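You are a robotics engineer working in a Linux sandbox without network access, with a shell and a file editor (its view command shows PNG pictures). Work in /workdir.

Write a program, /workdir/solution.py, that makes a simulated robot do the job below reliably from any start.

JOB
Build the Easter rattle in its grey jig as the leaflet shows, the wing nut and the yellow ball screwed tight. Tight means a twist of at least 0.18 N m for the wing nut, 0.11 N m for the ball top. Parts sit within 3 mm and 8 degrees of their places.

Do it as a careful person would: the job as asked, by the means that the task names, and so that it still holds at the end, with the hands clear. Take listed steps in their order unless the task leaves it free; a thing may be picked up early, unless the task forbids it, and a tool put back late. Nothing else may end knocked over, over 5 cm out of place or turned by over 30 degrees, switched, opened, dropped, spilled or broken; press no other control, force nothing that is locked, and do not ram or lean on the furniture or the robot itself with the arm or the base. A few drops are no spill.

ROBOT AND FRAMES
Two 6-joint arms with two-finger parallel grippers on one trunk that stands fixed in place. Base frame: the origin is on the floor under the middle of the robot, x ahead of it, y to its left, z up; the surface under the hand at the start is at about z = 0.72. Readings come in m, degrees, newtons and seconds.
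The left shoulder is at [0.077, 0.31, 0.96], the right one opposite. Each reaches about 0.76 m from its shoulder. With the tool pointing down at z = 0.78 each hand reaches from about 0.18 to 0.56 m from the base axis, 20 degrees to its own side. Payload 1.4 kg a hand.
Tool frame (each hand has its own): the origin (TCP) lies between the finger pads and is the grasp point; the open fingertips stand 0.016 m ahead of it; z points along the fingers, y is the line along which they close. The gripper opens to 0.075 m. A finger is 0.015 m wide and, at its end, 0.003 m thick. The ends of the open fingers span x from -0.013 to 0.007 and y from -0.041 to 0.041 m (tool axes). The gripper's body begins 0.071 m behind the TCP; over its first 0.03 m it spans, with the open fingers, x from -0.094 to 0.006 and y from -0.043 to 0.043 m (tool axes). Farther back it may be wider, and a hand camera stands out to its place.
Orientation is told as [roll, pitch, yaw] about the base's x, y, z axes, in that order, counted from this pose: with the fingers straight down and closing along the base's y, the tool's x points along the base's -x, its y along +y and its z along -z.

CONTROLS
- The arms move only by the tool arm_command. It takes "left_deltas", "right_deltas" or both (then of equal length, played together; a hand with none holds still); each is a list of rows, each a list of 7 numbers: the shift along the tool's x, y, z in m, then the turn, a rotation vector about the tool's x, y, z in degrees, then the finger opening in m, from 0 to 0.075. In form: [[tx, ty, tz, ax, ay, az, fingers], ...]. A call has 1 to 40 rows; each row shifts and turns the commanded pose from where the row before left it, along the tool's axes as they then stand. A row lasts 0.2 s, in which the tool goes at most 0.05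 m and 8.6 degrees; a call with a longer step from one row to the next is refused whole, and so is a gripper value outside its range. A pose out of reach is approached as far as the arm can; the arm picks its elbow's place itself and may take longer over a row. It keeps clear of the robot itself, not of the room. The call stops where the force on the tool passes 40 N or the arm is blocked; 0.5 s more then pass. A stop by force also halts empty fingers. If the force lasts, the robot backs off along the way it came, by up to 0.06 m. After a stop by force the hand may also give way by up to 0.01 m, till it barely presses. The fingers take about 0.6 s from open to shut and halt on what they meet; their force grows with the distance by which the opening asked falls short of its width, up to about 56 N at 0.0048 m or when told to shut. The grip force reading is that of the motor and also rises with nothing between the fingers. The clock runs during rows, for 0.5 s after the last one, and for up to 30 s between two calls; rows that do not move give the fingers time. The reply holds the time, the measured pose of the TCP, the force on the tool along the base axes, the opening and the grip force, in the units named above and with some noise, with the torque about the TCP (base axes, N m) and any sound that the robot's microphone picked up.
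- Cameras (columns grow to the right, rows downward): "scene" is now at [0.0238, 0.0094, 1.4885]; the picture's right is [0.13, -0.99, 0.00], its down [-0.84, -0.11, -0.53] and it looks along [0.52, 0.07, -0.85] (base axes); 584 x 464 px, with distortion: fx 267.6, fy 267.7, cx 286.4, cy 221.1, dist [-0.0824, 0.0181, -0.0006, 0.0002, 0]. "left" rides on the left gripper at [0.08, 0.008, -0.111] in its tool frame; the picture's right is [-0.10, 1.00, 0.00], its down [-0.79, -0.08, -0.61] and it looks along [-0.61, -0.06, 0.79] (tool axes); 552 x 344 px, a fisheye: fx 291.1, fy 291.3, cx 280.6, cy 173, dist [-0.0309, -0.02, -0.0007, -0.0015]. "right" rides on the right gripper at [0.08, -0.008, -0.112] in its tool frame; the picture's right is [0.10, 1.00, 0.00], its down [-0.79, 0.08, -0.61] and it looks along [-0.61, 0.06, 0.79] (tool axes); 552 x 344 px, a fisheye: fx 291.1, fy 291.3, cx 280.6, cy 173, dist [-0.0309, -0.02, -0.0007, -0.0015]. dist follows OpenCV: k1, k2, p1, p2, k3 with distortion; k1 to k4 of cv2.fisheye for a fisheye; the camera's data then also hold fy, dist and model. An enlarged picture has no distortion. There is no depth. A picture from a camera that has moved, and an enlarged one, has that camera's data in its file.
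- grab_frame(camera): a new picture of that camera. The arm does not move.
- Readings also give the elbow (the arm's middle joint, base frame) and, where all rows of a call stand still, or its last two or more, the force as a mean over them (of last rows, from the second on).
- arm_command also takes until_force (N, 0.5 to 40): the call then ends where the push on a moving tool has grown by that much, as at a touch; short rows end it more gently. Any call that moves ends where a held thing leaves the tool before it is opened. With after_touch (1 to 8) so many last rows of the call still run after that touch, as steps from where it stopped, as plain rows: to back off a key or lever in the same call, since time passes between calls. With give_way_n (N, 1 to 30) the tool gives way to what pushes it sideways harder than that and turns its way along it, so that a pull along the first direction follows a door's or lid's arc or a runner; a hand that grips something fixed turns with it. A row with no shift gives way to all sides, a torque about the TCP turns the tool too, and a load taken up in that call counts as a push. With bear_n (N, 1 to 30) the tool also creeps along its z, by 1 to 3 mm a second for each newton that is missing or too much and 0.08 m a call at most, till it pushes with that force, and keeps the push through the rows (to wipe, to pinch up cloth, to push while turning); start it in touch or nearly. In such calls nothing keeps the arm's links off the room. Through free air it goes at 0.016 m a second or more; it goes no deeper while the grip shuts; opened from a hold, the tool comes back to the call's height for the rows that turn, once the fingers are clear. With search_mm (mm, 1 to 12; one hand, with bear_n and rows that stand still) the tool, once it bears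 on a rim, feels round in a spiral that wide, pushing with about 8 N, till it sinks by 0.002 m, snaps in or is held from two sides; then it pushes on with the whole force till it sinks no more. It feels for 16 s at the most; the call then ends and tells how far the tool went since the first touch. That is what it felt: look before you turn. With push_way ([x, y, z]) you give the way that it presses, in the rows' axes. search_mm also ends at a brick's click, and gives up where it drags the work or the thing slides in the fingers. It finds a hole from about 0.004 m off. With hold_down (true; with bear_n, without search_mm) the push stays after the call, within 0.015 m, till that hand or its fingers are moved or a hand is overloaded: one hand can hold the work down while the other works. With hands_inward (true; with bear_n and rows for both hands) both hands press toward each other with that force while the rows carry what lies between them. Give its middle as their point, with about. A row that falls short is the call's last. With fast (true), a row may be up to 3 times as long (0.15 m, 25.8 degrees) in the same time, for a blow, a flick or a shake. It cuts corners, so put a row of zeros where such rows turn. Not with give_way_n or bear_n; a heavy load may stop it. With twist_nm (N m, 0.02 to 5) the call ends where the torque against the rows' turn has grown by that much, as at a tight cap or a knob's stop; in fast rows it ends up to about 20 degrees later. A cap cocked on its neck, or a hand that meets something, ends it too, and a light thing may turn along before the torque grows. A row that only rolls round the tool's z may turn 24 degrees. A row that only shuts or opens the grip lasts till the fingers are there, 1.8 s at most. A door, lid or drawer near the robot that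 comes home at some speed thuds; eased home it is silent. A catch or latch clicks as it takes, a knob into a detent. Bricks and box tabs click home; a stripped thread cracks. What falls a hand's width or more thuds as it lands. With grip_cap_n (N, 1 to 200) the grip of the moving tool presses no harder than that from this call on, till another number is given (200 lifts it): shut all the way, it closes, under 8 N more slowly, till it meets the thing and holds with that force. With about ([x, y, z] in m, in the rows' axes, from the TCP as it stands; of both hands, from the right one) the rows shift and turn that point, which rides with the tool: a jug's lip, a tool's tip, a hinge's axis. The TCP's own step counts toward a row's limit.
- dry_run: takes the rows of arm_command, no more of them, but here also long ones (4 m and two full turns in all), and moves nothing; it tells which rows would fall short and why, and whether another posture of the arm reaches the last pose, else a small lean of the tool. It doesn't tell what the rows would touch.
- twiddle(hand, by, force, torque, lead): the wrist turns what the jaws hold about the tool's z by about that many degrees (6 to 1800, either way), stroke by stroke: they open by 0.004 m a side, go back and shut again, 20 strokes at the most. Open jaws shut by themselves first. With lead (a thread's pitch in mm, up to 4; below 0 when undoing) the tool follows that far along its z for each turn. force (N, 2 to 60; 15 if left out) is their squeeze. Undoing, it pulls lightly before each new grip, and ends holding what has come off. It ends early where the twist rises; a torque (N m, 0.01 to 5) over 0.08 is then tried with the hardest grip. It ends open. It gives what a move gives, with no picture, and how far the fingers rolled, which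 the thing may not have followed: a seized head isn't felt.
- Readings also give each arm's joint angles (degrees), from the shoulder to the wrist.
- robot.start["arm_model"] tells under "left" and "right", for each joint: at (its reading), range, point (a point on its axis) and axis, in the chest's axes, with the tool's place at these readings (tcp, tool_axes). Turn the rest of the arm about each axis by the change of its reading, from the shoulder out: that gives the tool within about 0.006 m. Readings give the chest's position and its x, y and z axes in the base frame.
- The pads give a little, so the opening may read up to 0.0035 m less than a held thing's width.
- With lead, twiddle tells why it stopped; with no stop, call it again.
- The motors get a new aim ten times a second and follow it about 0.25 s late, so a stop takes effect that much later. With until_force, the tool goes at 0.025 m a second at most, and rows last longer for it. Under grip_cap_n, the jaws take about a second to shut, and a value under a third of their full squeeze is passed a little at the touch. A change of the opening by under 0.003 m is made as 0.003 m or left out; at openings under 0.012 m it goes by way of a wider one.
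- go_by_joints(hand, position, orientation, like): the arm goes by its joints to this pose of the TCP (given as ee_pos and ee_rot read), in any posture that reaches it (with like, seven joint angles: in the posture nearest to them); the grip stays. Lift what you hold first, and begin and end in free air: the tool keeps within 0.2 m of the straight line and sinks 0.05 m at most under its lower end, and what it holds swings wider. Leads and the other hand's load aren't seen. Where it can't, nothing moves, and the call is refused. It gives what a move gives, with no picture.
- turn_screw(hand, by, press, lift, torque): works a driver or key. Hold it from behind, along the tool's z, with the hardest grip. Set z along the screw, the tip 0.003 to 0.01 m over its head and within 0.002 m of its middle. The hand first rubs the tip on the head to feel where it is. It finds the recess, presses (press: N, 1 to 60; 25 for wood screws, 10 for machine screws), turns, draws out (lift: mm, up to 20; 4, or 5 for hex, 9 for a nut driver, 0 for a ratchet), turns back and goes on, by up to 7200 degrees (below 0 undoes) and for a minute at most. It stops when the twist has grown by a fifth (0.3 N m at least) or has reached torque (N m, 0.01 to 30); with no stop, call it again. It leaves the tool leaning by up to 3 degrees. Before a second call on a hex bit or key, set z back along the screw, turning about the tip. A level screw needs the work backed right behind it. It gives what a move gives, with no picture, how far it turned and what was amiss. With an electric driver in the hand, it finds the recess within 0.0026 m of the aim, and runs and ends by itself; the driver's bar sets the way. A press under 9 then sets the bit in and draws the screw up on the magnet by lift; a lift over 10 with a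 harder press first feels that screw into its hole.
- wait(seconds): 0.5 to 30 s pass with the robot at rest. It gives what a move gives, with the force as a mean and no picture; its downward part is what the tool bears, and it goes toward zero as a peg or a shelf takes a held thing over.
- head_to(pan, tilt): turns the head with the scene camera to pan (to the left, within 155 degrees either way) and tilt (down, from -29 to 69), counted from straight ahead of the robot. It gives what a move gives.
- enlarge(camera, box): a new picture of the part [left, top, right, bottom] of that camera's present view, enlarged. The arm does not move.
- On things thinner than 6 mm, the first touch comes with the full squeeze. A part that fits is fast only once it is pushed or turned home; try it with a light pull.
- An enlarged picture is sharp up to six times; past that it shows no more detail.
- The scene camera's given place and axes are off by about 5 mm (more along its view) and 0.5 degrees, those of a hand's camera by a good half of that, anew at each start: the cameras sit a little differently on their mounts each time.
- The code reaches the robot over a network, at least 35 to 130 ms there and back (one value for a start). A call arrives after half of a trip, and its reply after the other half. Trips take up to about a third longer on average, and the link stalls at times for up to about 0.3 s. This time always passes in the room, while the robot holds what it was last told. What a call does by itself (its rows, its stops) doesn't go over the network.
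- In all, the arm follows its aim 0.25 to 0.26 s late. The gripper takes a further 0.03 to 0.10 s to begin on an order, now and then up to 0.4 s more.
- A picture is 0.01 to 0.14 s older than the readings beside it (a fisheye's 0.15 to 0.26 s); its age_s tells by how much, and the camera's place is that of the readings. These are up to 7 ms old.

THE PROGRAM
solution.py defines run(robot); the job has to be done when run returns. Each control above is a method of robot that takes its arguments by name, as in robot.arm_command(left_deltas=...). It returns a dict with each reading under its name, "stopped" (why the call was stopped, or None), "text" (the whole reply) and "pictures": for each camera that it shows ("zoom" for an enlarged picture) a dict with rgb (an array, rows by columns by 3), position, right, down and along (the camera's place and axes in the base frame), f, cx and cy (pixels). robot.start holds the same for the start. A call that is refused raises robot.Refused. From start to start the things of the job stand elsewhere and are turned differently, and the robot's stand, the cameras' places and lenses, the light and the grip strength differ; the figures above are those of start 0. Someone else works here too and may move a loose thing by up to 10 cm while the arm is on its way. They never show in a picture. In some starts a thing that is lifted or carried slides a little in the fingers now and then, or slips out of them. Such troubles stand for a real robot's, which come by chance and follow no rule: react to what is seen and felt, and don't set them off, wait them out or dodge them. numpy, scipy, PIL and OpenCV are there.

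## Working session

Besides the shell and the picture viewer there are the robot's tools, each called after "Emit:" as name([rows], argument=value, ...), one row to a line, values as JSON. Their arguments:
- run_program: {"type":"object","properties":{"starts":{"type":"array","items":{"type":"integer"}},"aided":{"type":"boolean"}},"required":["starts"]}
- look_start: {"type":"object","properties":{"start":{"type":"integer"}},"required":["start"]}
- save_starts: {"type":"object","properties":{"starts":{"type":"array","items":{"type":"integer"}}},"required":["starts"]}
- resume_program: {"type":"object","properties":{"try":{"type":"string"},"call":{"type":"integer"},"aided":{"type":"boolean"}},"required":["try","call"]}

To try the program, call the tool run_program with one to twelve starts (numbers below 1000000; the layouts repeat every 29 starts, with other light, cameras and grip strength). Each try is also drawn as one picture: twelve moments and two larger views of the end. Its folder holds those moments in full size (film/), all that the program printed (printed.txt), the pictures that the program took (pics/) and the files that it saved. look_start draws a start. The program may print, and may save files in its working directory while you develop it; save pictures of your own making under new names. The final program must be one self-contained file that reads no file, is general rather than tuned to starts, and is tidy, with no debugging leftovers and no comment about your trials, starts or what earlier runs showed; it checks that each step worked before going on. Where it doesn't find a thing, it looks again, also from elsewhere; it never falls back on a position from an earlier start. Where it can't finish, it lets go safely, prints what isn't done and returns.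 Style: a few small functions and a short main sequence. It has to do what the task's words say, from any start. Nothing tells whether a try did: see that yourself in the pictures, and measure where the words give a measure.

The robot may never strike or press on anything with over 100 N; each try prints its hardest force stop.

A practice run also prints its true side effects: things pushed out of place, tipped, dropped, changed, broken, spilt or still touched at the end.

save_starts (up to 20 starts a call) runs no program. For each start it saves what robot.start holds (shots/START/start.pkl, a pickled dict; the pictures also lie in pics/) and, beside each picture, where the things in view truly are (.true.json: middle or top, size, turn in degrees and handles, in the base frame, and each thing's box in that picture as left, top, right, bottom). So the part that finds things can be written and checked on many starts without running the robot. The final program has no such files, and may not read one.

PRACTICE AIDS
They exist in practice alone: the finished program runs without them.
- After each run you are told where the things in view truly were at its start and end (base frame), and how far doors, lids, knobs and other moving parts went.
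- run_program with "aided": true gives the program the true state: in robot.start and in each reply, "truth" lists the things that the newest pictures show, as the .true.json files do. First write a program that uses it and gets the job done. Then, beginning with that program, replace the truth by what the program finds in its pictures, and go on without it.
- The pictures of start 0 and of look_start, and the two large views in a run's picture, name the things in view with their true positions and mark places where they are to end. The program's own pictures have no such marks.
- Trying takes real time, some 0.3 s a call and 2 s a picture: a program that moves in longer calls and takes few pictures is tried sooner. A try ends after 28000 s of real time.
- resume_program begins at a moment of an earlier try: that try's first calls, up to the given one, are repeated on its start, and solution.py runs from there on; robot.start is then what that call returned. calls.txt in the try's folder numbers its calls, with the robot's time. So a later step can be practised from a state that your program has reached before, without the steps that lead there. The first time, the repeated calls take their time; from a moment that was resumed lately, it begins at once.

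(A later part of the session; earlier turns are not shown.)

```bash
cd /workdir; cat src/c_plan.py src/d_arm.py
```

```text
# ---------------------------------------------------------------- planning grasps

WORK_AREA = np.c_[oblong(-0.46, 0.58, -0.25, 0.2), np.zeros(4)]  # in the jig's frame
SAFE_HEIGHT = TABLE + 0.17
PAD = np.array([0.0025, 0, 0.012])  # the point of the finger pads that is laid on a grip point
MAKESHIFT = 4  # the cost of a grip that is good for carrying a part, but not for fitting it


class Ground:
    """Height maps of what stands on the table, widened for each class of hand points."""
    CLEARANCES = ((2, 0.0008), (2, 0.003), (7, 0.005))  # sideways in mm, upward in m

    def __init__(self, frame, bodies, surroundings=True):
        self.back = pose([0.6, 0.5, 0]) @ inv(frame)
        height = np.zeros((1400, 900), np.float32)
        if surroundings:
            height[1160:, 300:] = 0.14
            height = np.maximum(height, np.float32(np.clip((np.arange(900) - 650) * 0.004, 0, 0.3)))
        for body in bodies:
            i, j, z = self.cells(self.back @ body.T, body.shape.cloud(0.0012))
            np.maximum.at(height, (i, j), np.float32(z))
        self.taken = height > 0
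        self.maps = np.array([cv2.dilate(height, np.ones((2 * r + 1, 2 * r + 1))) + lift for r, lift in self.CLEARANCES])

    @staticmethod
    def cells(T, points):
        x, y, z = np.moveaxis(np.float32(T[..., :3, :3]) @ np.float32(points.T) + np.float32(T[..., :3, 3:]), -2, 0)
        return np.int32(x * 1000).clip(0, 1399), np.int32(y * 1000).clip(0, 899), z

    def room(self, T, points, classes):
        """The least height to spare under points that ride with each of the poses T."""
        i, j, z = self.cells(self.back @ T, points)
        return (z - self.maps[classes, i, j]).min(-1)

    def elbow_room(self, T, points):
        """How far points that ride with the poses T keep from all things, the table's edges and the jig's shadow."""
        free = np.uint8(~self.taken)
        free[:185] = free[:, :280] = free[480:870, 500:] = 0
        return cv2.distanceTransform(free, cv2.DIST_L2, 3)[self.cells(self.back @ T, points)[:2]].min(-1) / 1000

    def admits(self, tools, widths, extra):
        """Whether the hand is clear at each tool pose, with its jaws wider than the grip by extra (mm)."""
        clear = np.zeros(len(tools), bool)
        for width in np.unique(widths):
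            for k in np.array_split(np.flatnonzero(widths == width), len(tools) // 500 + 1):
                clear[k] = self.room(tools[k], *hand_points(min(width + extra, 75))) > 0
        return clear


def grip_points(name):
    """Where to grip a part: (x and z in mm, a turn that takes x to the direction of closing, cost)."""
    faces = [(x, z, rz(90), abs(x - 80) / 40 + max(z - 4, 0) / 5) for x in range(20, 160, 15) for z in (4, 5.7, 7.2)]
    all_round = rz(np.arange(0, 180, 15))
    return dict(
        handle=[(0, z, R, cost) for z, cost in ((36, 1), (50, 0), (58, 0.2), (92, 1.5)) for R in rz([0, 90])],
        plain=faces + [(166, 36, R, MAKESHIFT) for R in all_round],
        cog=[(0, z, R, z / 20) for z in (10, 15, 19) for R in rz(np.arange(22.5, 180, 45))],
        block=[(x, z, rz(90), abs(x - 150) / 20 + z / 20) for x in (138, 150, 162) for z in (12, 18)]
        + [(150, z, rz(0), 2 + z / 20) for z in (12, 18)],
        reed=[(x, z, rz(90), abs(x) / 30 + z / 20) for x in (-45, -30, -15, 0, 15) for z in (12, 17)],
        painted=faces,
        nut=[(0, z, rz(a), abs(a) / 20 + 1.2 - z / 10) for z in (10, 12) for a in (0, -10, 10, -20, 20)] + [(0, 8, rz(90), 1)]
        + [(0, 8, ry(a), MAKESHIFT + 2 * abs(np.sin(np.radians(2 * a)))) for a in range(15, 180, 15)],
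        ball=[(0, z, R, z / 10 - 1.1) for z in (11, 16) for R in all_round])[name]


@functools.lru_cache(None)
def grasps(name):
    """All tool poses in a part's frame that grip it, with their widths in mm and their costs."""
    tools, widths, costs = [], [], []
    for x, z, turn, cost in grip_points(name):
        frame = pose([x / 1000, 0, z / 1000], turn)
        near = apply(inv(frame), SHAPES[name].cloud(0.001))
        span = near[norm(near[:, 1:], axis=1) < 0.005, 0]
        middle, width = apply(frame, [(span.min() + span.max()) / 2, 0, 0]), round(np.ptp(span) * 1000)
        R = np.concatenate([turn @ rz(-90) @ ry(np.arange(0, 360, 5)) @ flip for flip in rz([0, 180])])
        clear = [T for T in pose(middle - R @ PAD, R) if clear_of_itself(name, T, width)]
        tools, widths, costs = tools + clear, widths + [width] * len(clear), costs + [cost] * len(clear)
    return np.array(tools), np.array(widths), np.array(costs, float)


def clear_of_itself(name, tool, width):
    """Whether a grasp keeps the hand off the rest of the part."""
    x, y, z = apply(inv(tool), SHAPES[name].cloud(0.002)).T * 1000
    in_palm = (z < -55) & (x < 13) & (x > -102) & (abs(y) < 50)
    in_finger = (abs(y) > width / 2 + 2.5) & (abs(y) < width / 2 + 30) & (z < 17) & (x < 8) & (x > z - 23)
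    return not (in_palm | in_finger | (norm([x - 87, y, z + 120], axis=0) < 30)).any()


def strain(side, tools):
    """A cost for tool poses that lean far or come near a joint limit; infinite out of reach or at the trunk."""
    spare = slack(side, tools)
    lean = np.degrees(np.arccos(-tools[..., 2, 2].clip(-1, 1)))
    backward = np.degrees(np.arcsin(tools[..., 2, 0].clip(0, 1)))
    cost = ((lean - 15) / 30) ** 2 + backward / 20 + np.maximum(20 - spare, 0) ** 2 / 80 + np.maximum(8 - spare, 0)
    x, y, z = np.moveaxis(tools[..., :3, :] @ WRIST, -1, 0)
    return np.where((spare > 0) & (lean < 97) & ((x > 0.21) | (abs(y) > 0.17) | (z > 0.93)), cost, np.inf)


def grasp_costs(side, name, poses, ground, among=None):
    """The cost of each grasp for holding a part at all these poses; the first is where the jaws work."""
    tools, widths, _ = grasps(name)
    cost = np.full(len(tools), np.inf)
    k = np.flatnonzero((poses[0] @ tools)[:, 2, 2] < -0.17) if among is None else among
    cost[k] = np.max([strain(side, T @ tools[k]) for T in poses], axis=0)
    checks = [(poses[0], 6, np.inf), (poses[0], 1, np.inf), *[(T, 16, np.inf) for T in poses[2:]], (poses[0], 12, 1.5)]
    for T, extra, penalty in checks:
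        k = np.flatnonzero(np.isfinite(cost))
        cost[k[~ground.admits(T @ tools[k], widths[k], extra)]] += penalty
    return cost


def stopovers(name, jig, ground):
    """Free poses on the table at which a part can be set down, and their costs."""
    shape, count = SHAPES[name], 8000
    turns = [*rx([0, 10, 20, 30]), *ATTITUDES[name][:3]] if name == 'nut' else [UPRIGHT, *ATTITUDES.get(name, [])[:2]]
    turn = RANDOM.integers(len(turns), size=count)
    rests = np.array([resting(shape, R, np.zeros(2), 0) for R in turns])
    places = RANDOM.uniform([-0.4, -0.21, 0], [0.54, 0.1, 0], (count, 3))
    spots = jig @ pose(places, rz(RANDOM.uniform(0, 360, count))) @ rests[turn]
    room = ground.elbow_room(spots, thin(shape.cloud(0.002), 0.012))
    keep = np.flatnonzero(room > 0.012)[:1500]
    return spots[keep], 3 * np.exp(-room[keep] / 0.03) + 2 * np.arccos(spots[keep, 2, 2].clip(-1, 1))


def best_stopover(name, jig, ground, fetch, deliver):
    """The cheapest (cost, side, grasp, pose) for setting a part down between a grasp of fetch and one of deliver."""
    tools, widths, _ = grasps(name)
    spots, total = stopovers(name, jig, ground)
    bare, ups = Ground(jig, [], surroundings=False), (inv(jig) @ spots)[:, 2].round(4)

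    def options(costs):
        """For each spot the best cost, side and grasp."""
        best = np.tile([np.inf, 0, 0], (len(spots), 1))
        for upward, (side, cost) in itertools.product(np.unique(ups, axis=0), costs.items()):
            rows, k = np.flatnonzero((ups == upward).all(1)), np.flatnonzero(np.isfinite(cost))
            k = k[(spots[rows[0]] @ tools[k])[:, 2, 2] < -0.17]
            k = k[bare.admits(spots[rows[0]] @ tools[k], widths[k], 12)]
            k = k[np.argsort(cost[k] + 2 * RANDOM.random(len(k)))[:25]]
            if len(k):
                at = spots[rows, None] @ tools[k]
                sums = cost[k] + np.maximum(strain(side, at), strain(side, up(0.04) @ at))
                found = np.c_[sums.min(1), np.full(len(rows), side), k[sums.argmin(1)]]
                best[rows] = np.where(found[:, :1] < best[rows, :1], found, best[rows])
        return best

    first, second = options(fetch), options(deliver)
    total = total + first[:, 0] + np.minimum(second[:, 0], 30)
    for n in np.argsort(total)[:np.isfinite(total).sum()]:
        k = np.int32([first[n, 2], second[n, 2]] if np.isfinite(second[n, 0]) else [first[n, 2]])
        if ground.admits(spots[n] @ tools[k], widths[k], 14).all():
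            return total[n], int(first[n, 1]), k[0], spots[n]
    return np.inf, 0, 0, None


# ---------------------------------------------------------------- the arms

def tool_reading(reply, name):
    return pose(reply[name + '_ee_pos'], Rotation.from_euler('xyz', reply[name + '_ee_rot'], True).as_matrix() @ DOWN)


def camera_pose(picture):
    return pose(picture['position'], rot(rotvec(np.c_[picture['right'], picture['down'], picture['along']])))


def enlarged(robot, name, camera, points):
    """An enlarged picture of the part of a camera's view that holds these points."""
    lens, P = camera.lens, apply(inv(camera.T), points)
    off_axis = np.arctan2(norm(P[:, :2], axis=1), P[:, 2])[:, None]
    r = off_axis if lens['model'] == 'fisheye' else np.tan(off_axis.clip(0, 1))
    uv = lens['f'] * unit(P[:, :2]) * r * (1 + lens['dist'][0] * r ** 2 + lens['dist'][1] * r ** 4) + (lens['cx'], lens['cy'])
    size = np.array(lens['rgb'].shape[1::-1])
    lo = uv.min(0).clip(0, size - 60)
    hi = uv.max(0).clip(lo + 60, size)
    return robot.enlarge(camera=name, box=[int(v) for v in (*lo, *hi)])['pictures']['zoom']


def rows_along(aim, poses, opening, stride=0.04):
    """Rows, rounded as the robot rounds them, that lead from the aim through the poses; and the aim at their end."""
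    rows = []
    for T in poses:
        d = twist(inv(aim) @ T)
        count = max(int(np.ceil(max(norm(d[:3]) / stride, np.degrees(norm(d[3:])) / 8.2))), 1)
        for left in range(count, 0, -1):
            d = twist(inv(aim) @ T) / left
            shift, turn = d[:3].round(4), np.degrees(d[3:]).round(2)
            rows.append([*shift.tolist(), *turn.tolist(), opening])
            aim = aim @ pose(shift, rot(np.radians(turn)))
    return rows, aim


class Arm:
    """An arm: `aim` is the commanded pose, `read` the reading, and `tool` the believed true pose.

    Its errors are six joint offsets, six joints' give under gravity, and a shift and turn of its base.
    """

    def __init__(self, robot, name, belief):
        self.robot, self.name, self.side, self.belief = robot, name, SIDES[name], belief
        self.errors, self.held, self.grasp, self.opening = np.zeros(16), None, None, 0.075
        self.reply = robot.start
        self.mount = inv(tool_reading(robot.start, name)) @ camera_pose(robot.start['pictures'][name])
        self.camera = Body(None, self.mount, self)
        self.camera.lens = robot.start['pictures'][name]
        belief.enrol(self.camera, doubt(3.5, 0.3))
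        belief.enrol(self, self.first_doubt())
        self.aim = self.read = tool_reading(robot.start, name)
        self.correct(0)

    def first_doubt(self):
        """The joints may be off by degrees, yet over the table the fingertips are off by millimetres only."""
        information = np.diag(np.r_[np.radians([1, 1, 1.3, 2, 2, 2, 0.01, 0.2, 0.3, 0.8, 0.8, 0.8]), [0.003] * 3, 0.005] ** -2)
        for x, y in ((0.35, 0), (0.35, 0.4), (0.52, 0.2)):
            self.read = pose([x, y * self.side, 0.8], ry(-25) @ DOWN)
            self.correct(0)
            shift = (adjoint(pose(-self.read[:3, 3])) @ self.motion())[:3]
            information += shift.T @ shift / 0.01 ** 2
        return inv(information)

    @property
    def width(self):
        return self.reply[self.name + '_width']

    @property
    def jaws(self):
        return Body(fingers(round(self.width * 1000, 1)), np.eye(4), self, 'fingers')

    @property
    def blinds(self):
        """What of the arm may stand between a camera and the work."""
        ends = apply(self.base, self.points[2:4])
        along = unit(ends[1] - ends[0])
        forearm = pose(ends[0], np.c_[self.axes[3], np.cross(along, self.axes[3]), along])
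        return [Body(PALM, self.tool), Body(FOREARM_SHAPE, forearm)]

    @property
    def base(self):
        return pose(self.errors[12:15], rot([0, 0, self.errors[15]]))

    def loads(self, q):
        """The torque of the arm's weight on each joint."""
        T, points, axes = chain(self.side, q)
        places = [points[1], points[1:3].mean(0), points[2:4].mean(0), points[3], points[5], apply(T, [-0.03, 0, -0.1])]
        weights = np.outer([0, 1.4, 1.0, 0.4, 0.4, 0.8], [0, 0, -9.81])
        return np.array([np.cross(places[j:] - points[j], weights[j:]).sum(0) @ axes[j] for j in range(6)])

    def correct(self, d):
        self.errors = self.errors + d
        q = joints(self.side, self.read)
        self.load = self.loads(q)
        T, self.points, self.axes = chain(self.side, q + self.errors[:6] + self.errors[6:12] * self.load)
        self.tool = self.base @ T @ inv(chain(self.side, q)[0]) @ self.read

    def motion(self):
        turns = np.c_[np.cross(self.points, self.axes), self.axes].T
        return np.c_[turns, turns * self.load, np.eye(6)[:, [0, 1, 2, 5]]]

    def reading_at(self, T):
        """What the arm will read when its tool truly is at T."""
        q = joints(self.side, inv(self.base) @ T)
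        return chain(self.side, q - self.errors[:6] - self.errors[6:12] * self.loads(q))[0]

    def note(self, read):
        """Take a new reading; the farther the arm went, the less its errors are known."""
        d = twist(inv(self.read) @ read)
        way = min(norm(d[:3]) / 0.15 + norm(d[3:]), 1.5)
        self.belief.loosen(self, np.diag(np.r_[np.radians([0.1] * 3 + [0.2] * 3), np.zeros(10)] ** 2) * (way + 0.03))
        self.read = read
        self.correct(0)

    def send(self, aims, stride=0.04):
        """Lead the aim through poses. Where the robot stops or falls short, it aims at where it has got to."""
        rows, self.aim = rows_along(self.aim, aims, self.opening, stride)
        rows.append([0] * 6 + [self.opening])
        for k in range(0, len(rows), 40):
            self.reply = self.robot.arm_command(**{self.name + '_deltas': rows[k:k + 40]})
            self.note(tool_reading(self.reply, self.name))
            if self.reply['stopped'] or 'out of reach' in self.reply['text']:
                self.aim = self.read
                break
        if self.reply['stopped']:
            raise Trouble(f"the {self.name} arm was stopped: {self.reply['stopped']}")

    def follow(self, poses, stride=0.04):
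        self.send([self.reading_at(T) for T in poses], stride)

    def go(self, T, stride=0.02):
        """Go in a straight line."""
        d = twist(inv(self.tool) @ T)
        count = int(norm(d[:3]) / 0.02) + 1
        self.follow([self.tool @ untwist(d * k / count) for k in range(1, count + 1)], stride)

    def settle(self, T, within=0.001):
        """Work off what the joints' friction has left of the way to T, unless something bears the hand."""
        lead = np.zeros(3)
        for _ in range(4):
            error = (T - self.tool)[:3, 3]
            if self.reply[self.name + '_ft_force'][2] > 4:
                error[2] = 0
            if norm(error) < within:
                break
            lead = (lead + 0.7 * error).clip(-0.007, 0.007)
            self.follow([pose(lead) @ T])

    def set_jaws(self, opening):
        self.opening = float(np.clip(opening, 0, 0.075))
        self.send([])

    def riders(self):
        """Points on the hand and on what it holds, in the tool's frame."""
        points = thin(hand_points(75)[0], 0.015)
        return np.r_[points, apply(self.held.local, thin(self.held.shape.cloud(0.002), 0.008))] if self.held else points

    def above(self, T, points):
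        """T, raised toward the safe height as far as the arm reaches."""
        need = max(SAFE_HEIGHT - apply(T, points)[:, 2].min(), 0)
        raised = pose(np.outer(np.linspace(0, need, 12), [0, 0, 1])) @ T
        return raised[max(np.cumprod(slack(self.side, raised) > -3).sum() - 1, 0)]

    def travel(self, T, ground):
        """Rise, swing over everything on the table, and come down to T."""
        points = self.riders()
        start, end = self.above(self.tool, points), self.above(T, points)
        a, b = joints(self.side, start), joints(self.side, end)
        share = np.linspace(0, 1, int(np.degrees(abs(b - a).max()) / 6) + 3)
        for tuck in np.radians([0, 15, 30, 45]):
            path = []
            for q in a + np.outer(share, b - a) + np.outer(np.sin(np.pi * share), [0, -0.6, 1, -0.4, 0, 0]) * tuck:
                while apply(chain(self.side, q)[0], points)[:, 2].min() < SAFE_HEIGHT - 0.001:
                    q[1] -= 0.02
                path.append(chain(self.side, q)[0])
            if ground.room(np.array(path), points, 2).min() > 0.01:
                break
        self.go(start)
        self.follow([*path[:1] * 2, *path, *path[-1:], end])
        lag = twist(inv(self.read) @ self.aim)
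        if norm(lag[:3]) > 0.008 or norm(lag[3:]) > 0.03:
            self.aim = self.read
        self.go(T)

    def park(self, pan, ground):
        """Leave the work area and the head camera's view."""
        R = rz(55 * self.side + pan / 2)
        T = pose([0.06, 0.3 * self.side, 0.97] + 0.25 * R[:, 0], R @ DOWN)
        if norm((self.tool - T)[:3, 3]) > 0.04:
            self.travel(T, ground)

    def view(self, points):
        picture = enlarged(self.robot, self.name, self.camera, points)
        self.note(camera_pose(picture) @ inv(self.mount))
        return View([picture], self.camera)
```

```bash
cd /workdir; sed -n 1,270p src/e_task.py
```

```text
# ---------------------------------------------------------------- the table

ORDER = ('handle', 'plain', 'cog', 'block', 'reed', 'painted', 'nut', 'ball')
SEATS = dict(  # what a part sits on, where (mm), from how high it is threaded on (mm), and its step of symmetry
    handle=('jig', (0, 0, 7.8), 38, 90), plain=('handle', (0, 0, 72), 54, 360), cog=('handle', (0, 0, 80.5), 45, 90),
    block=('plain', (0, 0, 8), 47, 360), reed=('block', (82.5, 0, 0), 26, 180), painted=('block', (0, 0, 25), 22, 360),
    nut=('plain', (166, 0, 41), 14, 15), ball=('handle', (0, 0, 114.2), 12, 15))
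BESIDE = dict(handle=['jig'], plain=['jig', 'handle'], cog=['plain', 'handle'], block=['plain'], reed=['plain', 'block', 'cog'],
              painted=['plain', 'block', 'cog', 'handle'], nut=['block', 'painted', 'plain'], ball=['cog', 'painted', 'handle'])
ON_REST = dict(painted=14, plain=7)  # about how high the cheeks lie at first, in mm
IN_RACK = dict(handle=pose([-0.06, 0.02, 0.006]), reed=pose([0.035, 0.03, 0.021]))
TIGHT = dict(nut=0.25, ball=0.2)  # N m: well over the 0.18 and 0.11 that count as tight
THREAD = dict(nut=0.006, ball=0.004)  # how far above its seat a part meets its thread
MOST_LEAD = np.array([0.004, 0.004, 0, 0.025, 0.025, 0.025])  # of the aim over a part's place, in m and radians


def around(points, margin):
    """The corners of boxes round points."""
    return (np.reshape(points, (-1, 1, 3)) + margin * np.array(list(itertools.product((-1, 1), repeat=3)))).reshape(-1, 3)


def spiral(radius):
    """Points that wind out to a radius and in again."""
    return np.tile(circle(radius, n=10), (3, 1)) * np.sin(np.linspace(0.2, np.pi, 30))[:, None]


def drifts(body, handled):
    """How far a body moves between two looks as a rule; and, for the part being handled, by a slip or a push."""
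    if body.name in ('jig', 'fingers'):
        return [0]
    roll = doubt(0, (0, 0, 14 * (body.name == 'nut')))
    if body.arm:
        pivot = adjoint(inv(body.local @ body.middle) @ pose(PAD))
        return [doubt(0.05, 0.2), pivot @ doubt((4, 0.5, 4), (2, 7, 2)) @ pivot.T + roll]
    return [doubt(0.3, 0.3), level_doubt(body.T, (6, 6, 2), (2, 2, 6)) + roll][:1 + handled]


class Workshop:
    """The robot with what it knows of the table."""

    def __init__(self, robot):
        self.robot, self.belief = robot, Belief()
        self.arms = {side: Arm(robot, name, self.belief) for name, side in SIDES.items()}
        self.head = Body(None, camera_pose(robot.start['pictures']['scene']))
        self.head.lens = robot.start['pictures']['scene']
        self.belief.enrol(self.head, doubt((5, 5, 8), 0.5))
        self.pan = robot.start['head pan, tilt'][0]
        self.things, self.done = {}, []

    def put(self, name, T, mm, degrees, arm=None, like=None):
        """Believe a thing to be at T, give or take so much along and about the room's axes."""
        body = self.things.setdefault(name, Body(SHAPES[name], T, name=name))
        self.belief.place(body, T, level_doubt(T, mm, degrees), arm, self.things.get(like))
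        return body

    def ground(self, *without, fitted=()):
        """The table without some things, and with the parts that are going to be fitted."""
        frame = self.things['jig'].T if 'jig' in self.things else pose([0.6, 0, TABLE], rz(self.pan - 90))
        bodies = [b for b in self.things.values() if b.name not in without and not b.arm]
        return Ground(frame, bodies + [Body(SHAPES[n], self.place_of(n)) for n in fitted])

    def park(self):
        for arm in self.arms.values():
            arm.park(self.pan, self.ground())

    def head_view(self, area, columns, rows):
        """The head camera's view of a rectangle on the table, from several enlarged pictures."""
        steps = np.array([(area[3] - area[2]) / columns, (area[1] - area[2]) / rows])
        tiles = [area[2] + (oblong(0, 1, 0, 1) + at) @ steps for at in np.ndindex(columns, rows)]
        return View([enlarged(self.robot, 'scene', self.head, around(tile, 0.015)) for tile in tiles], self.head)

    def search(self, view, name, area):
        """Look for a thing all over an area. Tells whether it was found."""
        known, shape = list(self.things.values()), SHAPES[name]
        step, mask, fits = 6 if shape.size > 0.1 else 15, coloured(view, name, area, known), [(0, None, None)]
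        z = TABLE + ON_REST.get(name, 0) / 1000
        for k, attitude in enumerate(ATTITUDES.get(name, [UPRIGHT])):
            for colour, body in candidates(view, name, rz(np.arange(0, 360, step)) @ attitude, z, mask)[:4 if k else 6]:
                S = doubt((10, 3, 6), (12, 4, 3)) if name == 'plain' else level_doubt(body.T, (3, 3, 2), (1, 1, step / 2))
                edges, d, _ = locate(view, body, S, known)
                fits.append((max(colour, 0) ** 0.5 * max(edges, 0) ** 2 * (0.65 if k else 1), body.moved(d).T, body.T[:3, :3]))
        score, T, level = max(fits, key=lambda fit: fit[0])
        trace('search', name, score / 10, level[2] if score else '')
        if score < 0.12:
            return False
        if name != 'plain':
            T = pose(apply(T, shape.middle), rot(rotvec(T[:3, :3] @ level.T) * [0, 0, 1]) @ level) @ pose(-shape.middle)
        return self.lay(view, name, T)

    def lay(self, view, name, T):
        """Slide a thing along the line of sight until it lies on the table or, a cheek, on the rest; then measure it."""
        shape, R, pixel = SHAPES[name], T[:3, :3], view.pixels(apply(T, SHAPES[name].middle))
        height = apply(resting(shape, R, np.zeros(2)), shape.middle)[2]
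        poses = np.array([resting(shape, R, view.on_level(pixel, height + h), TABLE + h) for h in np.arange(0, 0.024, 0.001)])
        k = ON_REST.get(name, 0)
        if k and 'rest' in self.things:
            beds = [self.things[n] for n in ('rest', 'painted') if n in self.things and n != name]
            k = np.argmax(Ground(self.things['jig'].T, beds, surroundings=False).room(poses, shape.cloud(0.002), 0) > -0.0015)
        body = self.put(name, poses[k], *(((6, 6, 3), 2) if name == 'plain' else ((6, 6, 0.3), (0.1, 0.1, 2))))
        return self.belief.measure(view, body, self.things.values()) or not self.things.pop(name)

    def search_rack(self, view):
        """The handle and the reed stand in the rack, whichever way round that lies."""
        names = [n for n in IN_RACK if n not in self.things]
        S, known = doubt((1.5, 1.5, 1), 1), list(self.things.values())
        ways = [self.things['rack'].T @ pose(R=R) for R in rz([0, 180])]
        rack = max(ways, key=lambda T: sum(locate(view, Body(SHAPES[n], T @ IN_RACK[n]), S, known)[0] for n in names))
        for name in names:
            if not self.belief.measure(view, self.put(name, rack @ IN_RACK[name], (1.5, 1.5, 0.3), 0.7, like='rack'), known):
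                del self.things[name]

    def search_rest(self, view):
        """The painted cheek lies on one half of the rest, and the cheeks hide most of it."""
        known, cheek = list(self.things.values()), self.things['painted'].centre
        ways = [resting(SHAPES['rest'], rz(yaw(cheek)), apply(cheek, [0, y, 0])) for y in (-0.045, 0.045)]
        T = max(ways, key=lambda T: locate(view, Body(SHAPES['rest'], T), doubt((2, 2, 0.2), (0.1, 0.1, 1)), known)[0])
        if not self.belief.measure(view, self.put('rest', T, (2, 2, 0.2), (0.1, 0.1, 1), like='painted'), known, least=0.4):
            del self.things['rest']

    def survey(self):
        """Find the jig and everything that lies loose, with the arms out of the way."""
        self.park()
        if 'jig' not in self.things:
            area = apply(pose([0.55, 0, TABLE], rz(self.pan - 90)), np.c_[oblong(-0.35, 0.35, -0.2, 0.2), np.zeros(4)])
            if not self.search(self.head_view(area, 2, 1), 'jig', area):
                raise Trouble('the jig was not found')
        area = apply(self.things['jig'].T, WORK_AREA)
        view = self.head_view(area, 4, 2)
        self.measure_all(view, doubt(2, 0.5), 0.45)
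        new = [name for name in ON_REST if name not in self.things]
        for name in ('painted', 'block', 'ball', 'rack', 'plain', 'rest', 'cog', 'handle', 'reed', 'nut'):
            if name not in self.things:
                self.search(view, name, area)
            if name == 'rack' and name in self.things:
                self.search_rack(view)
            if name == 'plain' and 'painted' in self.things and 'rest' not in self.things:
                self.search_rest(view)
        for name in filter(self.things.get, new):
            self.lay(view, name, self.things[name].T)
        return view

    def viewpoint(self, patches, weights):
        """Choose (arm, tool pose, which patches show) for a hand camera to see most of the table's weighted patches."""
        count, ground, options = 3000, self.ground(), []
        targets = patches[RANDOM.choice(len(patches), count, p=weights / weights.sum())]
        R = rz(RANDOM.uniform(0, 360, count)) @ rx(RANDOM.uniform(130, 180, count)) @ rz(RANDOM.uniform(0, 360, count))
        cameras = pose(targets + R @ [0, 0.06, -0.29], R)
        for side, arm in self.arms.items():
            tools = cameras @ inv(arm.camera.local)
            for k in np.flatnonzero((strain(side, tools) < 5) & (ground.room(tools, arm.riders(), 2) > 0.03))[:100]:
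                x, y, z = apply(inv(cameras[k]), patches).T
                shows = (abs(x) < 0.55 * z) & (y > -0.55 * z) & (y < 0.05 * z) & (z < 0.42)
                shows[shows] = ~hidden(cameras[k, :3, 3], patches[shows], self.things.values())
                options.append((weights @ shows, arm, tools[k], shows))
        return max(options, key=lambda option: option[0])[1:] if options else None

    def scout(self, name, near=None):
        """Look for a part with the hands' cameras: near a place, or else first where the head does not see."""
        jig = self.things['jig'].T
        patches = apply(jig, np.mgrid[-0.4:0.5:0.02, -0.22:0.16:0.02, :1].reshape(3, -1).T)
        patches = patches[~hidden(jig[:3, 3] + [0, 0, 10], patches, self.things.values())]
        if near is None:
            weights = 1 + 20. * hidden(self.head.T[:3, 3], patches, self.things.values())
        else:
            weights = np.exp(-norm(patches - near, axis=1) / 0.03)
        for _ in range(8 if near is None else 1):
            choice = name not in self.things and self.viewpoint(patches, weights)
            if not choice:
                break
            arm, tool, shows = choice
            self.arms[-arm.side].park(self.pan, self.ground())
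            arm.opening = 0.075
            arm.travel(tool, self.ground())
            view = self.look_round(arm)
            self.search(view, name, [view.on_level(view.size * at, TABLE) for at in oblong(0, 1, 0, 0.7)])
            weights[shows] *= 0.01

    def measure_all(self, view, drift, least):
        """Forget the loose things that do not show where they should."""
        built = [self.things[n] for n in self.done]
        self.belief.measure(view, self.things['jig'], self.things.values(), fixed=built)
        for name, body in list(self.things.items()):
            others = [b for b in self.things.values() if b is not body]
            if name not in ('jig', *self.done) and len(outline(view, body, others)[0]) > 0.5 * len(outline(view, body, [])[0]):
                if not self.belief.measure(view, body, others, [drift], least=least):
                    trace('lost', name)
                    del self.things[name]

    def measure(self, view, names, handled, bodies):
        """Measure things in a picture. Tells whether the handled one shows; None if it is hidden."""
        named = {body.name: body for body in bodies}
        return {n: self.belief.measure(view, named[n], bodies, drifts(named[n], n == handled)) for n in names}[handled]

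    def look(self, arm, name, beside=(), with_head=False):
        """Measure a part and things beside it with the hand's camera, and with the head's too if asked.

        Tells whether the part may be where it is believed to be.
        """
        part, bodies = self.things[name], [*self.things.values(), arm.jaws]
        view = arm.view(around(apply(part.T, part.shape.corners), 0.015))
        seen = [self.measure(view, [name, *beside] if part.arm else [*beside, name], name, bodies)]
        if with_head:
            view = View([enlarged(self.robot, 'scene', self.head, around(part.centre[:3, 3], 0.09))], self.head)
            seen.append(self.measure(view, dict.fromkeys(['jig', *beside, name]), name, bodies + arm.blinds))
        return any(seen) or False not in seen

    def look_round(self, arm, handled=None):
        """A wide look, to learn the arm's errors from what shows best."""
        view = arm.view(apply(arm.camera.T, around([0, 0, 0.2], 0.08)))
        bodies, built = [*self.things.values(), arm.jaws], [self.things[n] for n in self.done]
        showing = {b: len(outline(view, b, [o for o in bodies if o is not b])[0]) for b in bodies}
        showing[self.things['jig']] += sum(showing.pop(b) for b in built)
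        for body in sorted(showing, key=lambda b: (not b.arm, -showing[b])):
            if showing[body] > 40:
                self.belief.measure(view, body, bodies, drifts(body, body.name == handled), built if body.name == 'jig' else ())
        return view

    def place_of(self, name):
        """Where the jig or a part of the rattle is, or is going to be."""
        return self.things[name].T if name in ('jig', *self.done) else self.seats(name)[0]

    def seats(self, name):
        """All poses at which a part is in its place."""
        base, offset, _, step = SEATS[name]
        T = self.place_of(base) @ pose(np.array(offset) / 1000)
        if name in ('plain', 'painted'):
            T[:2, 3] = apply(self.place_of('handle'), [0, 0, 0.09])[:2]
        return pose(T[:3, 3], rz(yaw(self.things['jig'].T if name == 'plain' else T) + np.arange(0, 360, step)))

    def nearest_seat(self, name, T):
        return min(self.seats(name), key=lambda seat: norm(seat[:3, :3] - T[:3, :3]))

    def offset(self, name):
        """How far a part is above its seat, how far beside it at worst, and the shift and turn that take it there."""
        T, corners = self.things[name].T, SHAPES[name].corners
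        seat = self.nearest_seat(name, T)
        if name in TIGHT:
            seat[:3, :3] = rz(yaw(T))
        off = apply(seat, corners) - apply(T, corners)
        return -off[:, 2].mean(), norm(off[:, :2], axis=1).max(), np.r_[off.mean(0), rotvec(seat[:3, :3] @ T[:3, :3].T)]

    def in_place(self, name):
        above, aside, _ = self.offset(name)
        return above < THREAD.get(name, 0) + 0.003 and aside < 0.005

    # ------------------------------------------------------------ moving parts

    def fetching(self, name, ground):
        """For each arm, the cost of each grasp for lifting a part from where it lies."""
        T = self.things[name].T
        return {side: grasps(name)[2] + grasp_costs(side, name, [T, up(0.04) @ T], ground) for side in self.arms}

    def hemmed_in(self):
        """Later parts that the growing rattle would put out of reach."""
        for k, name in enumerate(ORDER):
            if k > len(self.done) and name in self.things:
                now, then = (min(map(np.min, self.fetching(name, ground).values()))
                             for ground in (self.ground(name), self.ground(*ORDER[:k + 1], fitted=ORDER[:k])))
                if then > now + 2 and then > 4:
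                    yield name

    def plan(self, name, fetch=None):
        """Choose (arm, grasp, pose to take the part to, whether that is its seat), or nothing."""
        earlier, own = ORDER[:ORDER.index(name)], grasps(name)[2]
        direct = fetch is None and len(earlier) == len(self.done)
        fetch = fetch or self.fetching(name, self.ground(name))
        seats, entry = self.seats(name), up(SEATS[name][2] / 1000 + 0.006)
        ground, sure = self.ground(name, *earlier, fitted=earlier), np.flatnonzero(own < MAKESHIFT)
```

```bash
cd /workdir; sed -n 270,520p src/e_task.py; cat dev/wrap.py; cat dev/build.py; cat dev/ed.py
```

```text
        ground, sure = self.ground(name, *earlier, fitted=earlier), np.flatnonzero(own < MAKESHIFT)
        at_seat = {s: np.array([grasp_costs(s, name, [G, entry @ G], ground, sure) for G in seats]) for s in self.arms}
        cost, side = min(((fetch[s] + at_seat[s]).min() if direct else np.inf, s) for s in fetch)
        if cost > (10 if name in IN_RACK else 6):
            deliver = {s: own + at_seat[s].min(0) for s in self.arms}
            other, first, k, spot = best_stopover(name, self.things['jig'].T, self.ground(name, fitted=earlier), fetch, deliver)
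            if other < cost:
                return self.arms[first], k, spot, False
        if np.isfinite(cost):
            seat, k = np.unravel_index((fetch[side] + at_seat[side]).argmin(), at_seat[side].shape)
            return self.arms[side], k, seats[seat], True

    def opening(self, name, tool, width):
        """How wide the jaws can open round a part of that width (mm)."""
        extra = 12 if self.ground(name).admits(tool[None], np.array([width]), 12)[0] else 7
        return min(width + extra, 75) / 1000

    def pick(self, arm, name, k):
        """Take a part by a grasp. Tells whether it did; it does not where a near look speaks against the grasp."""
        part, grasp, width = self.things[name], grasps(name)[0][k], grasps(name)[1][k]
        self.arms[-arm.side].park(self.pan, self.ground())
        arm.opening = min(width / 1000 + 0.024, 0.075)
        arm.travel(arm.above(up(0.04) @ part.T @ grasp, np.array([[0, 0, -0.08]])), self.ground())
        self.look_round(arm, name)
        for height in (0.035, 0.015, 0.001):
            tool = part.T @ grasp
            if min(self.ground(name).room(up(0.002) @ tool, *hand_points(width + 6)), slack(arm.side, tool)) < 0:
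                return False
            if name == 'nut':
                tool = up(max(TABLE - apply(tool, arm.jaws.shape.corners)[:, 2].min(), -0.003)) @ tool
            arm.opening = self.opening(name, up(0.002) @ part.T @ grasp, width)
            arm.go(up(height) @ tool, max(height / 2, 0.005))
            if height > 0.01 and not self.look(arm, name, ['fingers']):
                return self.seek(name)
        arm.settle(tool)
        opening, makeshift = arm.opening, grasps(name)[2][k] >= MAKESHIFT
        arm.set_jaws(0)
        if arm.width < 0.001 or abs(arm.width * 1000 - width) > 5 and not makeshift:
            arm.set_jaws(opening)
            return self.seek(name)
        arm.held, arm.grasp = self.put(name, part.T, 1.2, 1.5, arm, name), k
        arm.go(up(0.035) @ arm.tool, 0.006)
        if not makeshift:
            self.watch(arm)
        return True

    def seek(self, name):
        """Look for a part that is not where it was."""
        self.scout(name, self.things.pop(name).centre[:3, 3])

    def watch(self, arm, beside=()):
        if arm.width < 0.001 or not self.look(arm, arm.held.name, beside, bool(beside)):
            raise Trouble(f'the {arm.held.name} does not show in the hand')

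    def release(self, arm):
        arm.follow([up(-0.001) @ arm.tool])
        part, arm.held = arm.held, None
        self.put(part.name, part.T, 1.2, 1.5, like=part.name)
        arm.set_jaws(self.opening(part.name, up(0.002) @ arm.tool, round(arm.width * 1000) + 1))
        arm.go(up(0.03) @ arm.tool, 0.008)

    def set_down(self, arm, spot):
        """Set the held part down on the table."""
        part = arm.held
        goal = lambda height: up(height) @ spot @ inv(part.local)
        arm.travel(goal(0.025), self.ground())
        self.look_round(arm)
        arm.go(goal(0.01))
        seen = self.look(arm, part.name, with_head=True)
        arm.go(goal(0.001), 0.004)
        arm.settle(goal(0), 0.002)
        self.release(arm)
        R = rz(yaw(part.T)) if spot[2, 2] > 0.5 else part.T[:3, :3]
        self.put(part.name, resting(part.shape, R, part.centre[:3, 3]), (2, 2, 0.5), (1, 1, 3), like=part.name)
        if not seen:
            self.seek(part.name)

    def thread_on(self, arm, seat):
        """Lower the held part to its seat, looking and correcting on the way; where it catches, wiggle it."""
        part, name = arm.held, arm.held.name
        entry, floor = SEATS[name][2] / 1000, THREAD.get(name, 0)
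        seat = seat @ grasps(name)[0][arm.grasp] @ part.local
        goal = lambda height: up(height) @ self.nearest_seat(name, seat) @ inv(part.local)
        arm.travel(arm.above(goal(entry), arm.riders()), self.ground())
        self.look_round(arm)
        arm.go(goal(entry + 0.012))
        self.watch(arm, BESIDE[name])
        height, lead, waited = entry + 0.004, np.zeros(6), 0
        arm.go(goal(height), 0.005)
        for _ in range(50):
            self.watch(arm, BESIDE[name])
            above, aside, error = self.offset(name)
            trace('thread', name, above, aside, height, waited, -error, lead)
            if above < floor + 0.001 or waited and self.in_place(name) and (floor or waited > 2):
                return
            error[3:] -= error[3:].clip(-0.001 / part.shape.size, 0.001 / part.shape.size)
            lead = (lead + 0.6 * error).clip(-MOST_LEAD, MOST_LEAD)
            caught, wiggle = above > height + 0.0055, [(0, 0)]
            if caught and waited >= 5:
                height, lead, waited = min(above + 0.008, entry + 0.004), 0 * lead, 0
            elif caught:
                height, waited = max(height - 0.001, above - 0.01), waited + 1
                wiggle = spiral(0.002 + 0.001 * waited)
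            elif aside < 0.001 or waited >= 3 or above < entry - 0.003:
                height, waited = min(height - 0.002, above - 0.004), 0
            else:
                waited += 1
            middle = pose(part.centre[:3, 3])
            arm.follow([pose([x, y, 0]) @ middle @ untwist(lead) @ inv(middle) @ goal(height) for x, y in wiggle])
        raise Trouble(f'the {name} does not go into its place')

    def move(self, name, arm, k, goal, is_seat):
        """Take a part to its seat or to a stopover."""
        if not self.pick(arm, name, k):
            return
        SAVE(self, 'picked', side=arm.side, goal=goal, is_seat=is_seat)
        if is_seat:
            self.thread_on(arm, goal)
            self.release(arm)
            self.inspect(arm, name)
        else:
            self.set_down(arm, goal)

    # ------------------------------------------------------------ screwing

    def plan_strokes(self, name):
        """Choose (arm, grasp, the part's yaw where a stroke starts) for screwing by quarter turns."""
        tools, widths, costs = grasps(name)
        among = np.flatnonzero((widths > 20) & (costs < 1) & (tools[:, 2, 2] < -0.5) & (tools[:, 2] @ np.r_[PAD, 1] < 0.0115))
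        ground, options = self.ground(name), []
        for side, seat in itertools.product(self.arms, self.seats(name)):
            cost = grasp_costs(side, name, [seat, up(0.03) @ seat, *seat @ pose(R=rz([15, -30, -60, -100]))], ground, among)
            options.append((cost.min(), self.arms[side], tools[cost.argmin()], yaw(seat)))
        cost, *best = min(options, key=lambda option: option[0])
        if not np.isfinite(cost):
            raise Trouble(f'no grasp turns the {name}')
        return best

    def inspect(self, arm, name):
        """Measure a part that is on the jig. Gives its height above its seat."""
        if not self.look(arm, name, BESIDE[name], True):
            raise Trouble(f'the {name} does not show in its place')
        trace('inspect', name, *self.offset(name), TRUTH(name))
        return self.offset(name)[0]

    def on_stud(self, name, height, angle, degrees=8):
        T = pose(self.seats(name)[0][:3, 3] + [0, 0, np.clip(height, 0, THREAD[name] + 0.0005)], rz(angle))
        self.put(name, T, (0.5, 0.5, 0.6), (1, 1, degrees), like=SEATS[name][0])

    def stroke(self, arm, name, turn, near, torques):
        """Turn the gripped part clockwise by about so many degrees. Gives how far it went and whether it is tight.

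        Near its seat the part is turned bit by bit. The median of the torques felt so far is the joints' friction.
        """
        axis, grip = pose(self.things[name].T[:3, 3]), arm.tool
        at = lambda angle: up(-0.002) @ axis @ pose(R=rz(-angle)) @ inv(axis) @ grip
        twist_felt = lambda count: np.mean(torques[-count:]) - np.median(torques)
        angle, width, tight, slipping = 0, arm.width, False, False
        while not tight and not slipping and angle < turn + (8 if twist_felt(1) > 0.06 else -1):
            step = 2.5 if twist_felt(1) > 0.06 else min(15 if near else turn, turn - angle)
            arm.follow([at(a) for a in np.linspace(angle, angle + step, int(step / 8) + 2)[1:]])
            angle += step
            torques.append(arm.reply[arm.name + '_wrist_torque'][2])
            slipping = twist_felt(2) > 0.1 and arm.width < width - 0.0006
            tight = near and twist_felt(2) > TIGHT[name] - 0.04 * slipping
            trace('  piece', round(angle), round(-yaw(arm.tool @ inv(grip))), twist_felt(1) / 10, TRUTH(name)) if twist_felt(1) > 0.06 else 0
        return -yaw(arm.tool @ inv(grip)), tight

    def screw(self, name):
        """Turn a part that sits on its stud, stroke by stroke, until it is tight."""
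        part = self.things[name]
        arm, grasp, start = self.plan_strokes(name)
        tool = lambda angle: pose(part.T[:3, 3], rz(angle)) @ up(-0.0025) @ grasp
        self.arms[-arm.side].park(self.pan, self.ground())
        self.on_stud(name, self.offset(name)[0], yaw(part.T))
        arm.opening, torques = 0.05, [0.04] * 3
        arm.travel(arm.above(tool(start), arm.riders()), self.ground())
        self.look_round(arm)
        arm.go(up(0.02) @ tool(start))
        self.on_stud(name, self.inspect(arm, name), yaw(part.T))
        arm.go(tool(start))
        for _ in range(60):
            height = self.inspect(arm, name)
            angle = start + ((yaw(part.T) - start + 75) % 90 - 75 if name == 'nut' else 0)
            SAVE(self, 'stroke', side=arm.side)
            arm.go(tool(angle))
            arm.settle(tool(angle), 0.002)
            arm.set_jaws(0)
            turned, tight = self.stroke(arm, name, angle - start + 90, height < 0.0035, torques) if arm.width > 0.009 else (0, 0)
            self.on_stud(name, height - turned / 360 * 0.001, yaw(part.T) - turned, 8 if turned else 40)
            arm.set_jaws(0.05)
            if tight:
                return arm.go(up(0.03) @ arm.tool, 0.008)
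            arm.follow([tool(a) for a in np.linspace(angle - turned, start, 13)])
        raise Trouble(f'the {name} does not get tight')

    # ------------------------------------------------------------ the job

    def step(self):
        """Do the next thing that brings the rattle on."""
        name = ORDER[len(self.done)]
        if name not in self.things:
            self.survey()
            self.scout(name)
        if name not in self.things:
            raise Trouble(f'the {name} was not found')
        if self.in_place(name):
            if name in TIGHT:
                self.screw(name)
            return self.done.append(name)
        for name in [*self.hemmed_in(), name]:
            plan = self.plan(name)
            if plan:
                return self.move(name, *plan)
        raise Trouble(f'no grasp reaches the {name}')

    def recover(self):
        """Empty the hands and look at the table anew."""
        for side, arm in self.arms.items():
            if arm.held and arm.width > 0.001:
                only = np.where(np.arange(len(grasps(arm.held.name)[0])) == arm.grasp, 0, np.inf)
                plan = self.plan(arm.held.name, {side: only})
                self.set_down(arm, plan[2]) if plan else self.release(arm)
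            elif arm.held:
                del self.things[arm.held.name]
                arm.held = None
            elif arm.opening == 0:
                arm.set_jaws(arm.width + 0.012)
        self.survey()


def SAVE(*a, **k):
    pass


def trace(*a):
    pass


def TRUTH(name):
    pass


def NOTE(*a):
    pass
"""dev wrapper: logging, overlays, checkpoints"""
import pickle,time,os,sys,traceback
import numpy as np,cv2
import rattle as r, dbg
from rattle import *
np.set_printoptions(precision=1,suppress=True,linewidth=220)
LOG=None
class Counted:
    def __init__(s,robot,n=0): s._r=robot; s.n=n; s.start=robot.start; s.Refused=robot.Refused; s.truth={}; s.t=0
    def __getattr__(s,k):
        f=getattr(s._r,k)
        def g(**a):
            s.n+=1; x=f(**a); s.t=x.get('time_s',s.t)
            for t in (x.get('truth') or []): s.truth[t['name']]=t
            s.last=x; return x
        return g
RB=None
def log(*a):
    global LOG
    if LOG is None: LOG=open('log.txt','a',buffering=1)
    print(f'[{RB.n} {RB.t:.0f}s]',*a,file=LOG)
def md(d): return np.r_[d[:3]*1000,np.degrees(d[3:])]
def trace(tag,*a): log(tag,*[md(x) if isinstance(x,np.ndarray) and x.shape==(6,) else round(x*1000,1) if isinstance(x,float) else x for x in a])
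r.trace=trace
TN=dict(nut='wing nut',ball='ball top',handle='rattle handle',plain='plain cheek',cog='cog wheel',block='slotted end block',reed='wooden reed',painted='painted cheek')
def TRUTH(n):
    t=RB.truth.get(TN[n]); return f"true {t['centre']} {t['yaw']} {t['tilt']}" if t else ''
r.TRUTH=TRUTH
SC=[];DATA=[]
import atexit
def dump(): pickle.dump(DATA,open('data.pkl','wb'))
def NOTE(body,fits,best):
    s,d,_=fits[best]
    if s: SC.append(f"{body.name}{'' if s>=.3 else '!'}{'*' if best else ''} {s:.2f}{f'({fits[0][0]:.2f})' if best else ''} {norm(d[:3])*1000:.1f}/{np.degrees(norm(d[3:])):.1f}")
r.NOTE=NOTE
_view=Arm.view
def view(self,points):
    v=_view(self,points); r._view=v
    os.makedirs('lk',exist_ok=True)
    with open(f'lk/{RB.n}.pkl','wb') as f: P(f).dump((W,self.side,cv2.imencode('.jpg',v.rgb,[1,96])[1].tobytes(),v.f,v.c))
    return v
Arm.view=view
_look=Workshop.measure
def look(self,arm,points,names,*a,**k):
    SC.clear(); x=_look(self,arm,points,names,*a,**k); v=arm
    os.makedirs('ov',exist_ok=True)
    cv2.imwrite(f'ov/{RB.n:04d}.jpg',dbg.draw(v,[b for b in a[0] if b.name]),[1,90])
    log('  look' if v.camera.arm else '  lookH',f'f{v.f:.0f}','; '.join(SC)); return x
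Workshop.measure=look
_send=Arm.send
def send(self,aims,*a,**k):
    try: _send(self,aims,*a,**k)
    finally: logsend(self,aims)
def logsend(self,aims,k={}):
    n=self.name; R=self.reply; x=R['stopped'] or ' '.join(l[-110:] for l in R['text'].split('\n') if ': ' not in l[:28] and 'joints allow' not in l)
    lead=np.r_[(self.aim-self.read)[:3,3]*1000,np.degrees(rotvec(self.aim[:3,:3]@self.read[:3,:3].T))]
    log('  ',n[0],len(aims),'at',self.tool[:3,3]*1000,'lead',lead,'F',np.array(R[n+'_ft_force']),'M',np.array(R[n+'_wrist_torque'])*100,f"w{self.width*1000:.1f} g{R[n+'_grip_force']:.0f}",x or '',{k:v for k,v in k.items() if k!='rest'} or '',R.get('sound') or '')
    DATA.append((RB.n,self.side,self.aim,self.read,R[n+'_ft_force'],R[n+'_wrist_torque'],bool(self.held)))
Arm.send=send
for nm in ('scout','plan','pick','set_down','thread_on','screw','recover'):
    def mk(nm,f):
        def g(self,*a,**k):
            log('==',nm,*[x if isinstance(x,(str,int,np.integer)) else getattr(x,'name','') for x in a]); return f(self,*a,**k)
        return g
    if hasattr(Workshop,nm): setattr(Workshop,nm,mk(nm,getattr(Workshop,nm)))
_lr=Workshop.look_round
def look_round(self,arm,*a):
    SC.clear(); x=_lr(self,arm,*a); v=r._view; os.makedirs('ov',exist_ok=True)
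    cv2.imwrite(f'ov/{RB.n:04d}.jpg',dbg.draw(v,[*self.things.values(),arm.jaws]),[1,90])
    log('  round','; '.join(SC)); return x
Workshop.look_round=look_round
class P(pickle.Pickler):
    def persistent_id(s,o):
        if o is RB: return 'robot'
        if isinstance(o,np.ndarray) and o.dtype==np.uint8 and o.ndim==3: return o.shape
        if isinstance(o,Shape):
            for k,v in SHAPES.items():
                if v is o: return k
class U(pickle.Unpickler):
    def persistent_load(s,k): return RB if k=='robot' else np.zeros(k,np.uint8) if isinstance(k,tuple) else SHAPES[k]
def save(w,tag='',**extra):
    os.makedirs('ck',exist_ok=True)
    with open(f'ck/{RB.n}.pkl','wb') as f: P(f).dump((w,extra))
    log('CHECKPOINT',RB.n,tag)
def begin(robot,ck=None):
    global RB,W
    RB=Counted(robot,ck[1] if ck else 0)
    W,x=U(open(f'/workdir/runs/{ck[0]}/ck/{ck[1]}.pkl','rb')).load() if ck else (Workshop(RB),{})
    return W,x
r.SAVE=save

_sv=Workshop.survey
def survey(self):
    log('== survey'); SC.clear(); v=_sv(self); os.makedirs('ov',exist_ok=True)
    cv2.imwrite(f'ov/{RB.n:04d}.jpg',dbg.draw(v,list(self.things.values())),[1,90])
    log('  look head','; '.join(SC),'missing',set(SHAPES)-set(self.things)); return v
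Workshop.survey=survey
def main(robot,ck=None,until=8,most=8,hook=None):
    w,x=begin(robot,ck); mishaps=0; bad=False; t0=time.time()
    try:
        if hook: hook(w,x)
        for _ in range(60):
            if len(w.done)>=until or mishaps>most: break
            try:
                if bad: bad=False; w.recover()
                n=len(w.done); w.step()
                save(w,'done '+w.done[-1] if len(w.done)>n else 'step')
            except Trouble as t:
                log('== TROUBLE',t); print('trouble',RB.n,t); mishaps+=1; bad=True; save(w,'trouble')
        w.park()
    except Exception: log(traceback.format_exc()); print(traceback.format_exc()[-300:])
    print('done',len(w.done),f'real {time.time()-t0:.0f}s cpu {time.process_time():.0f}s'); dump()
import glob
open('/workdir/dev/rattle.py','w').write(''.join(open(f).read() for f in sorted(glob.glob('/workdir/src/[a-z]_*.py'))))
def sub(f,a,b):
    f='/workdir/src/'+[x for x in ('a_geometry','b_vision','c_plan','d_arm','e_task') if x[0]==f][0]+'.py' if len(f)==1 else f
    s=open(f).read(); assert s.count(a)==1,(f,s.count(a),a); open(f,'w').write(s.replace(a,b))
```

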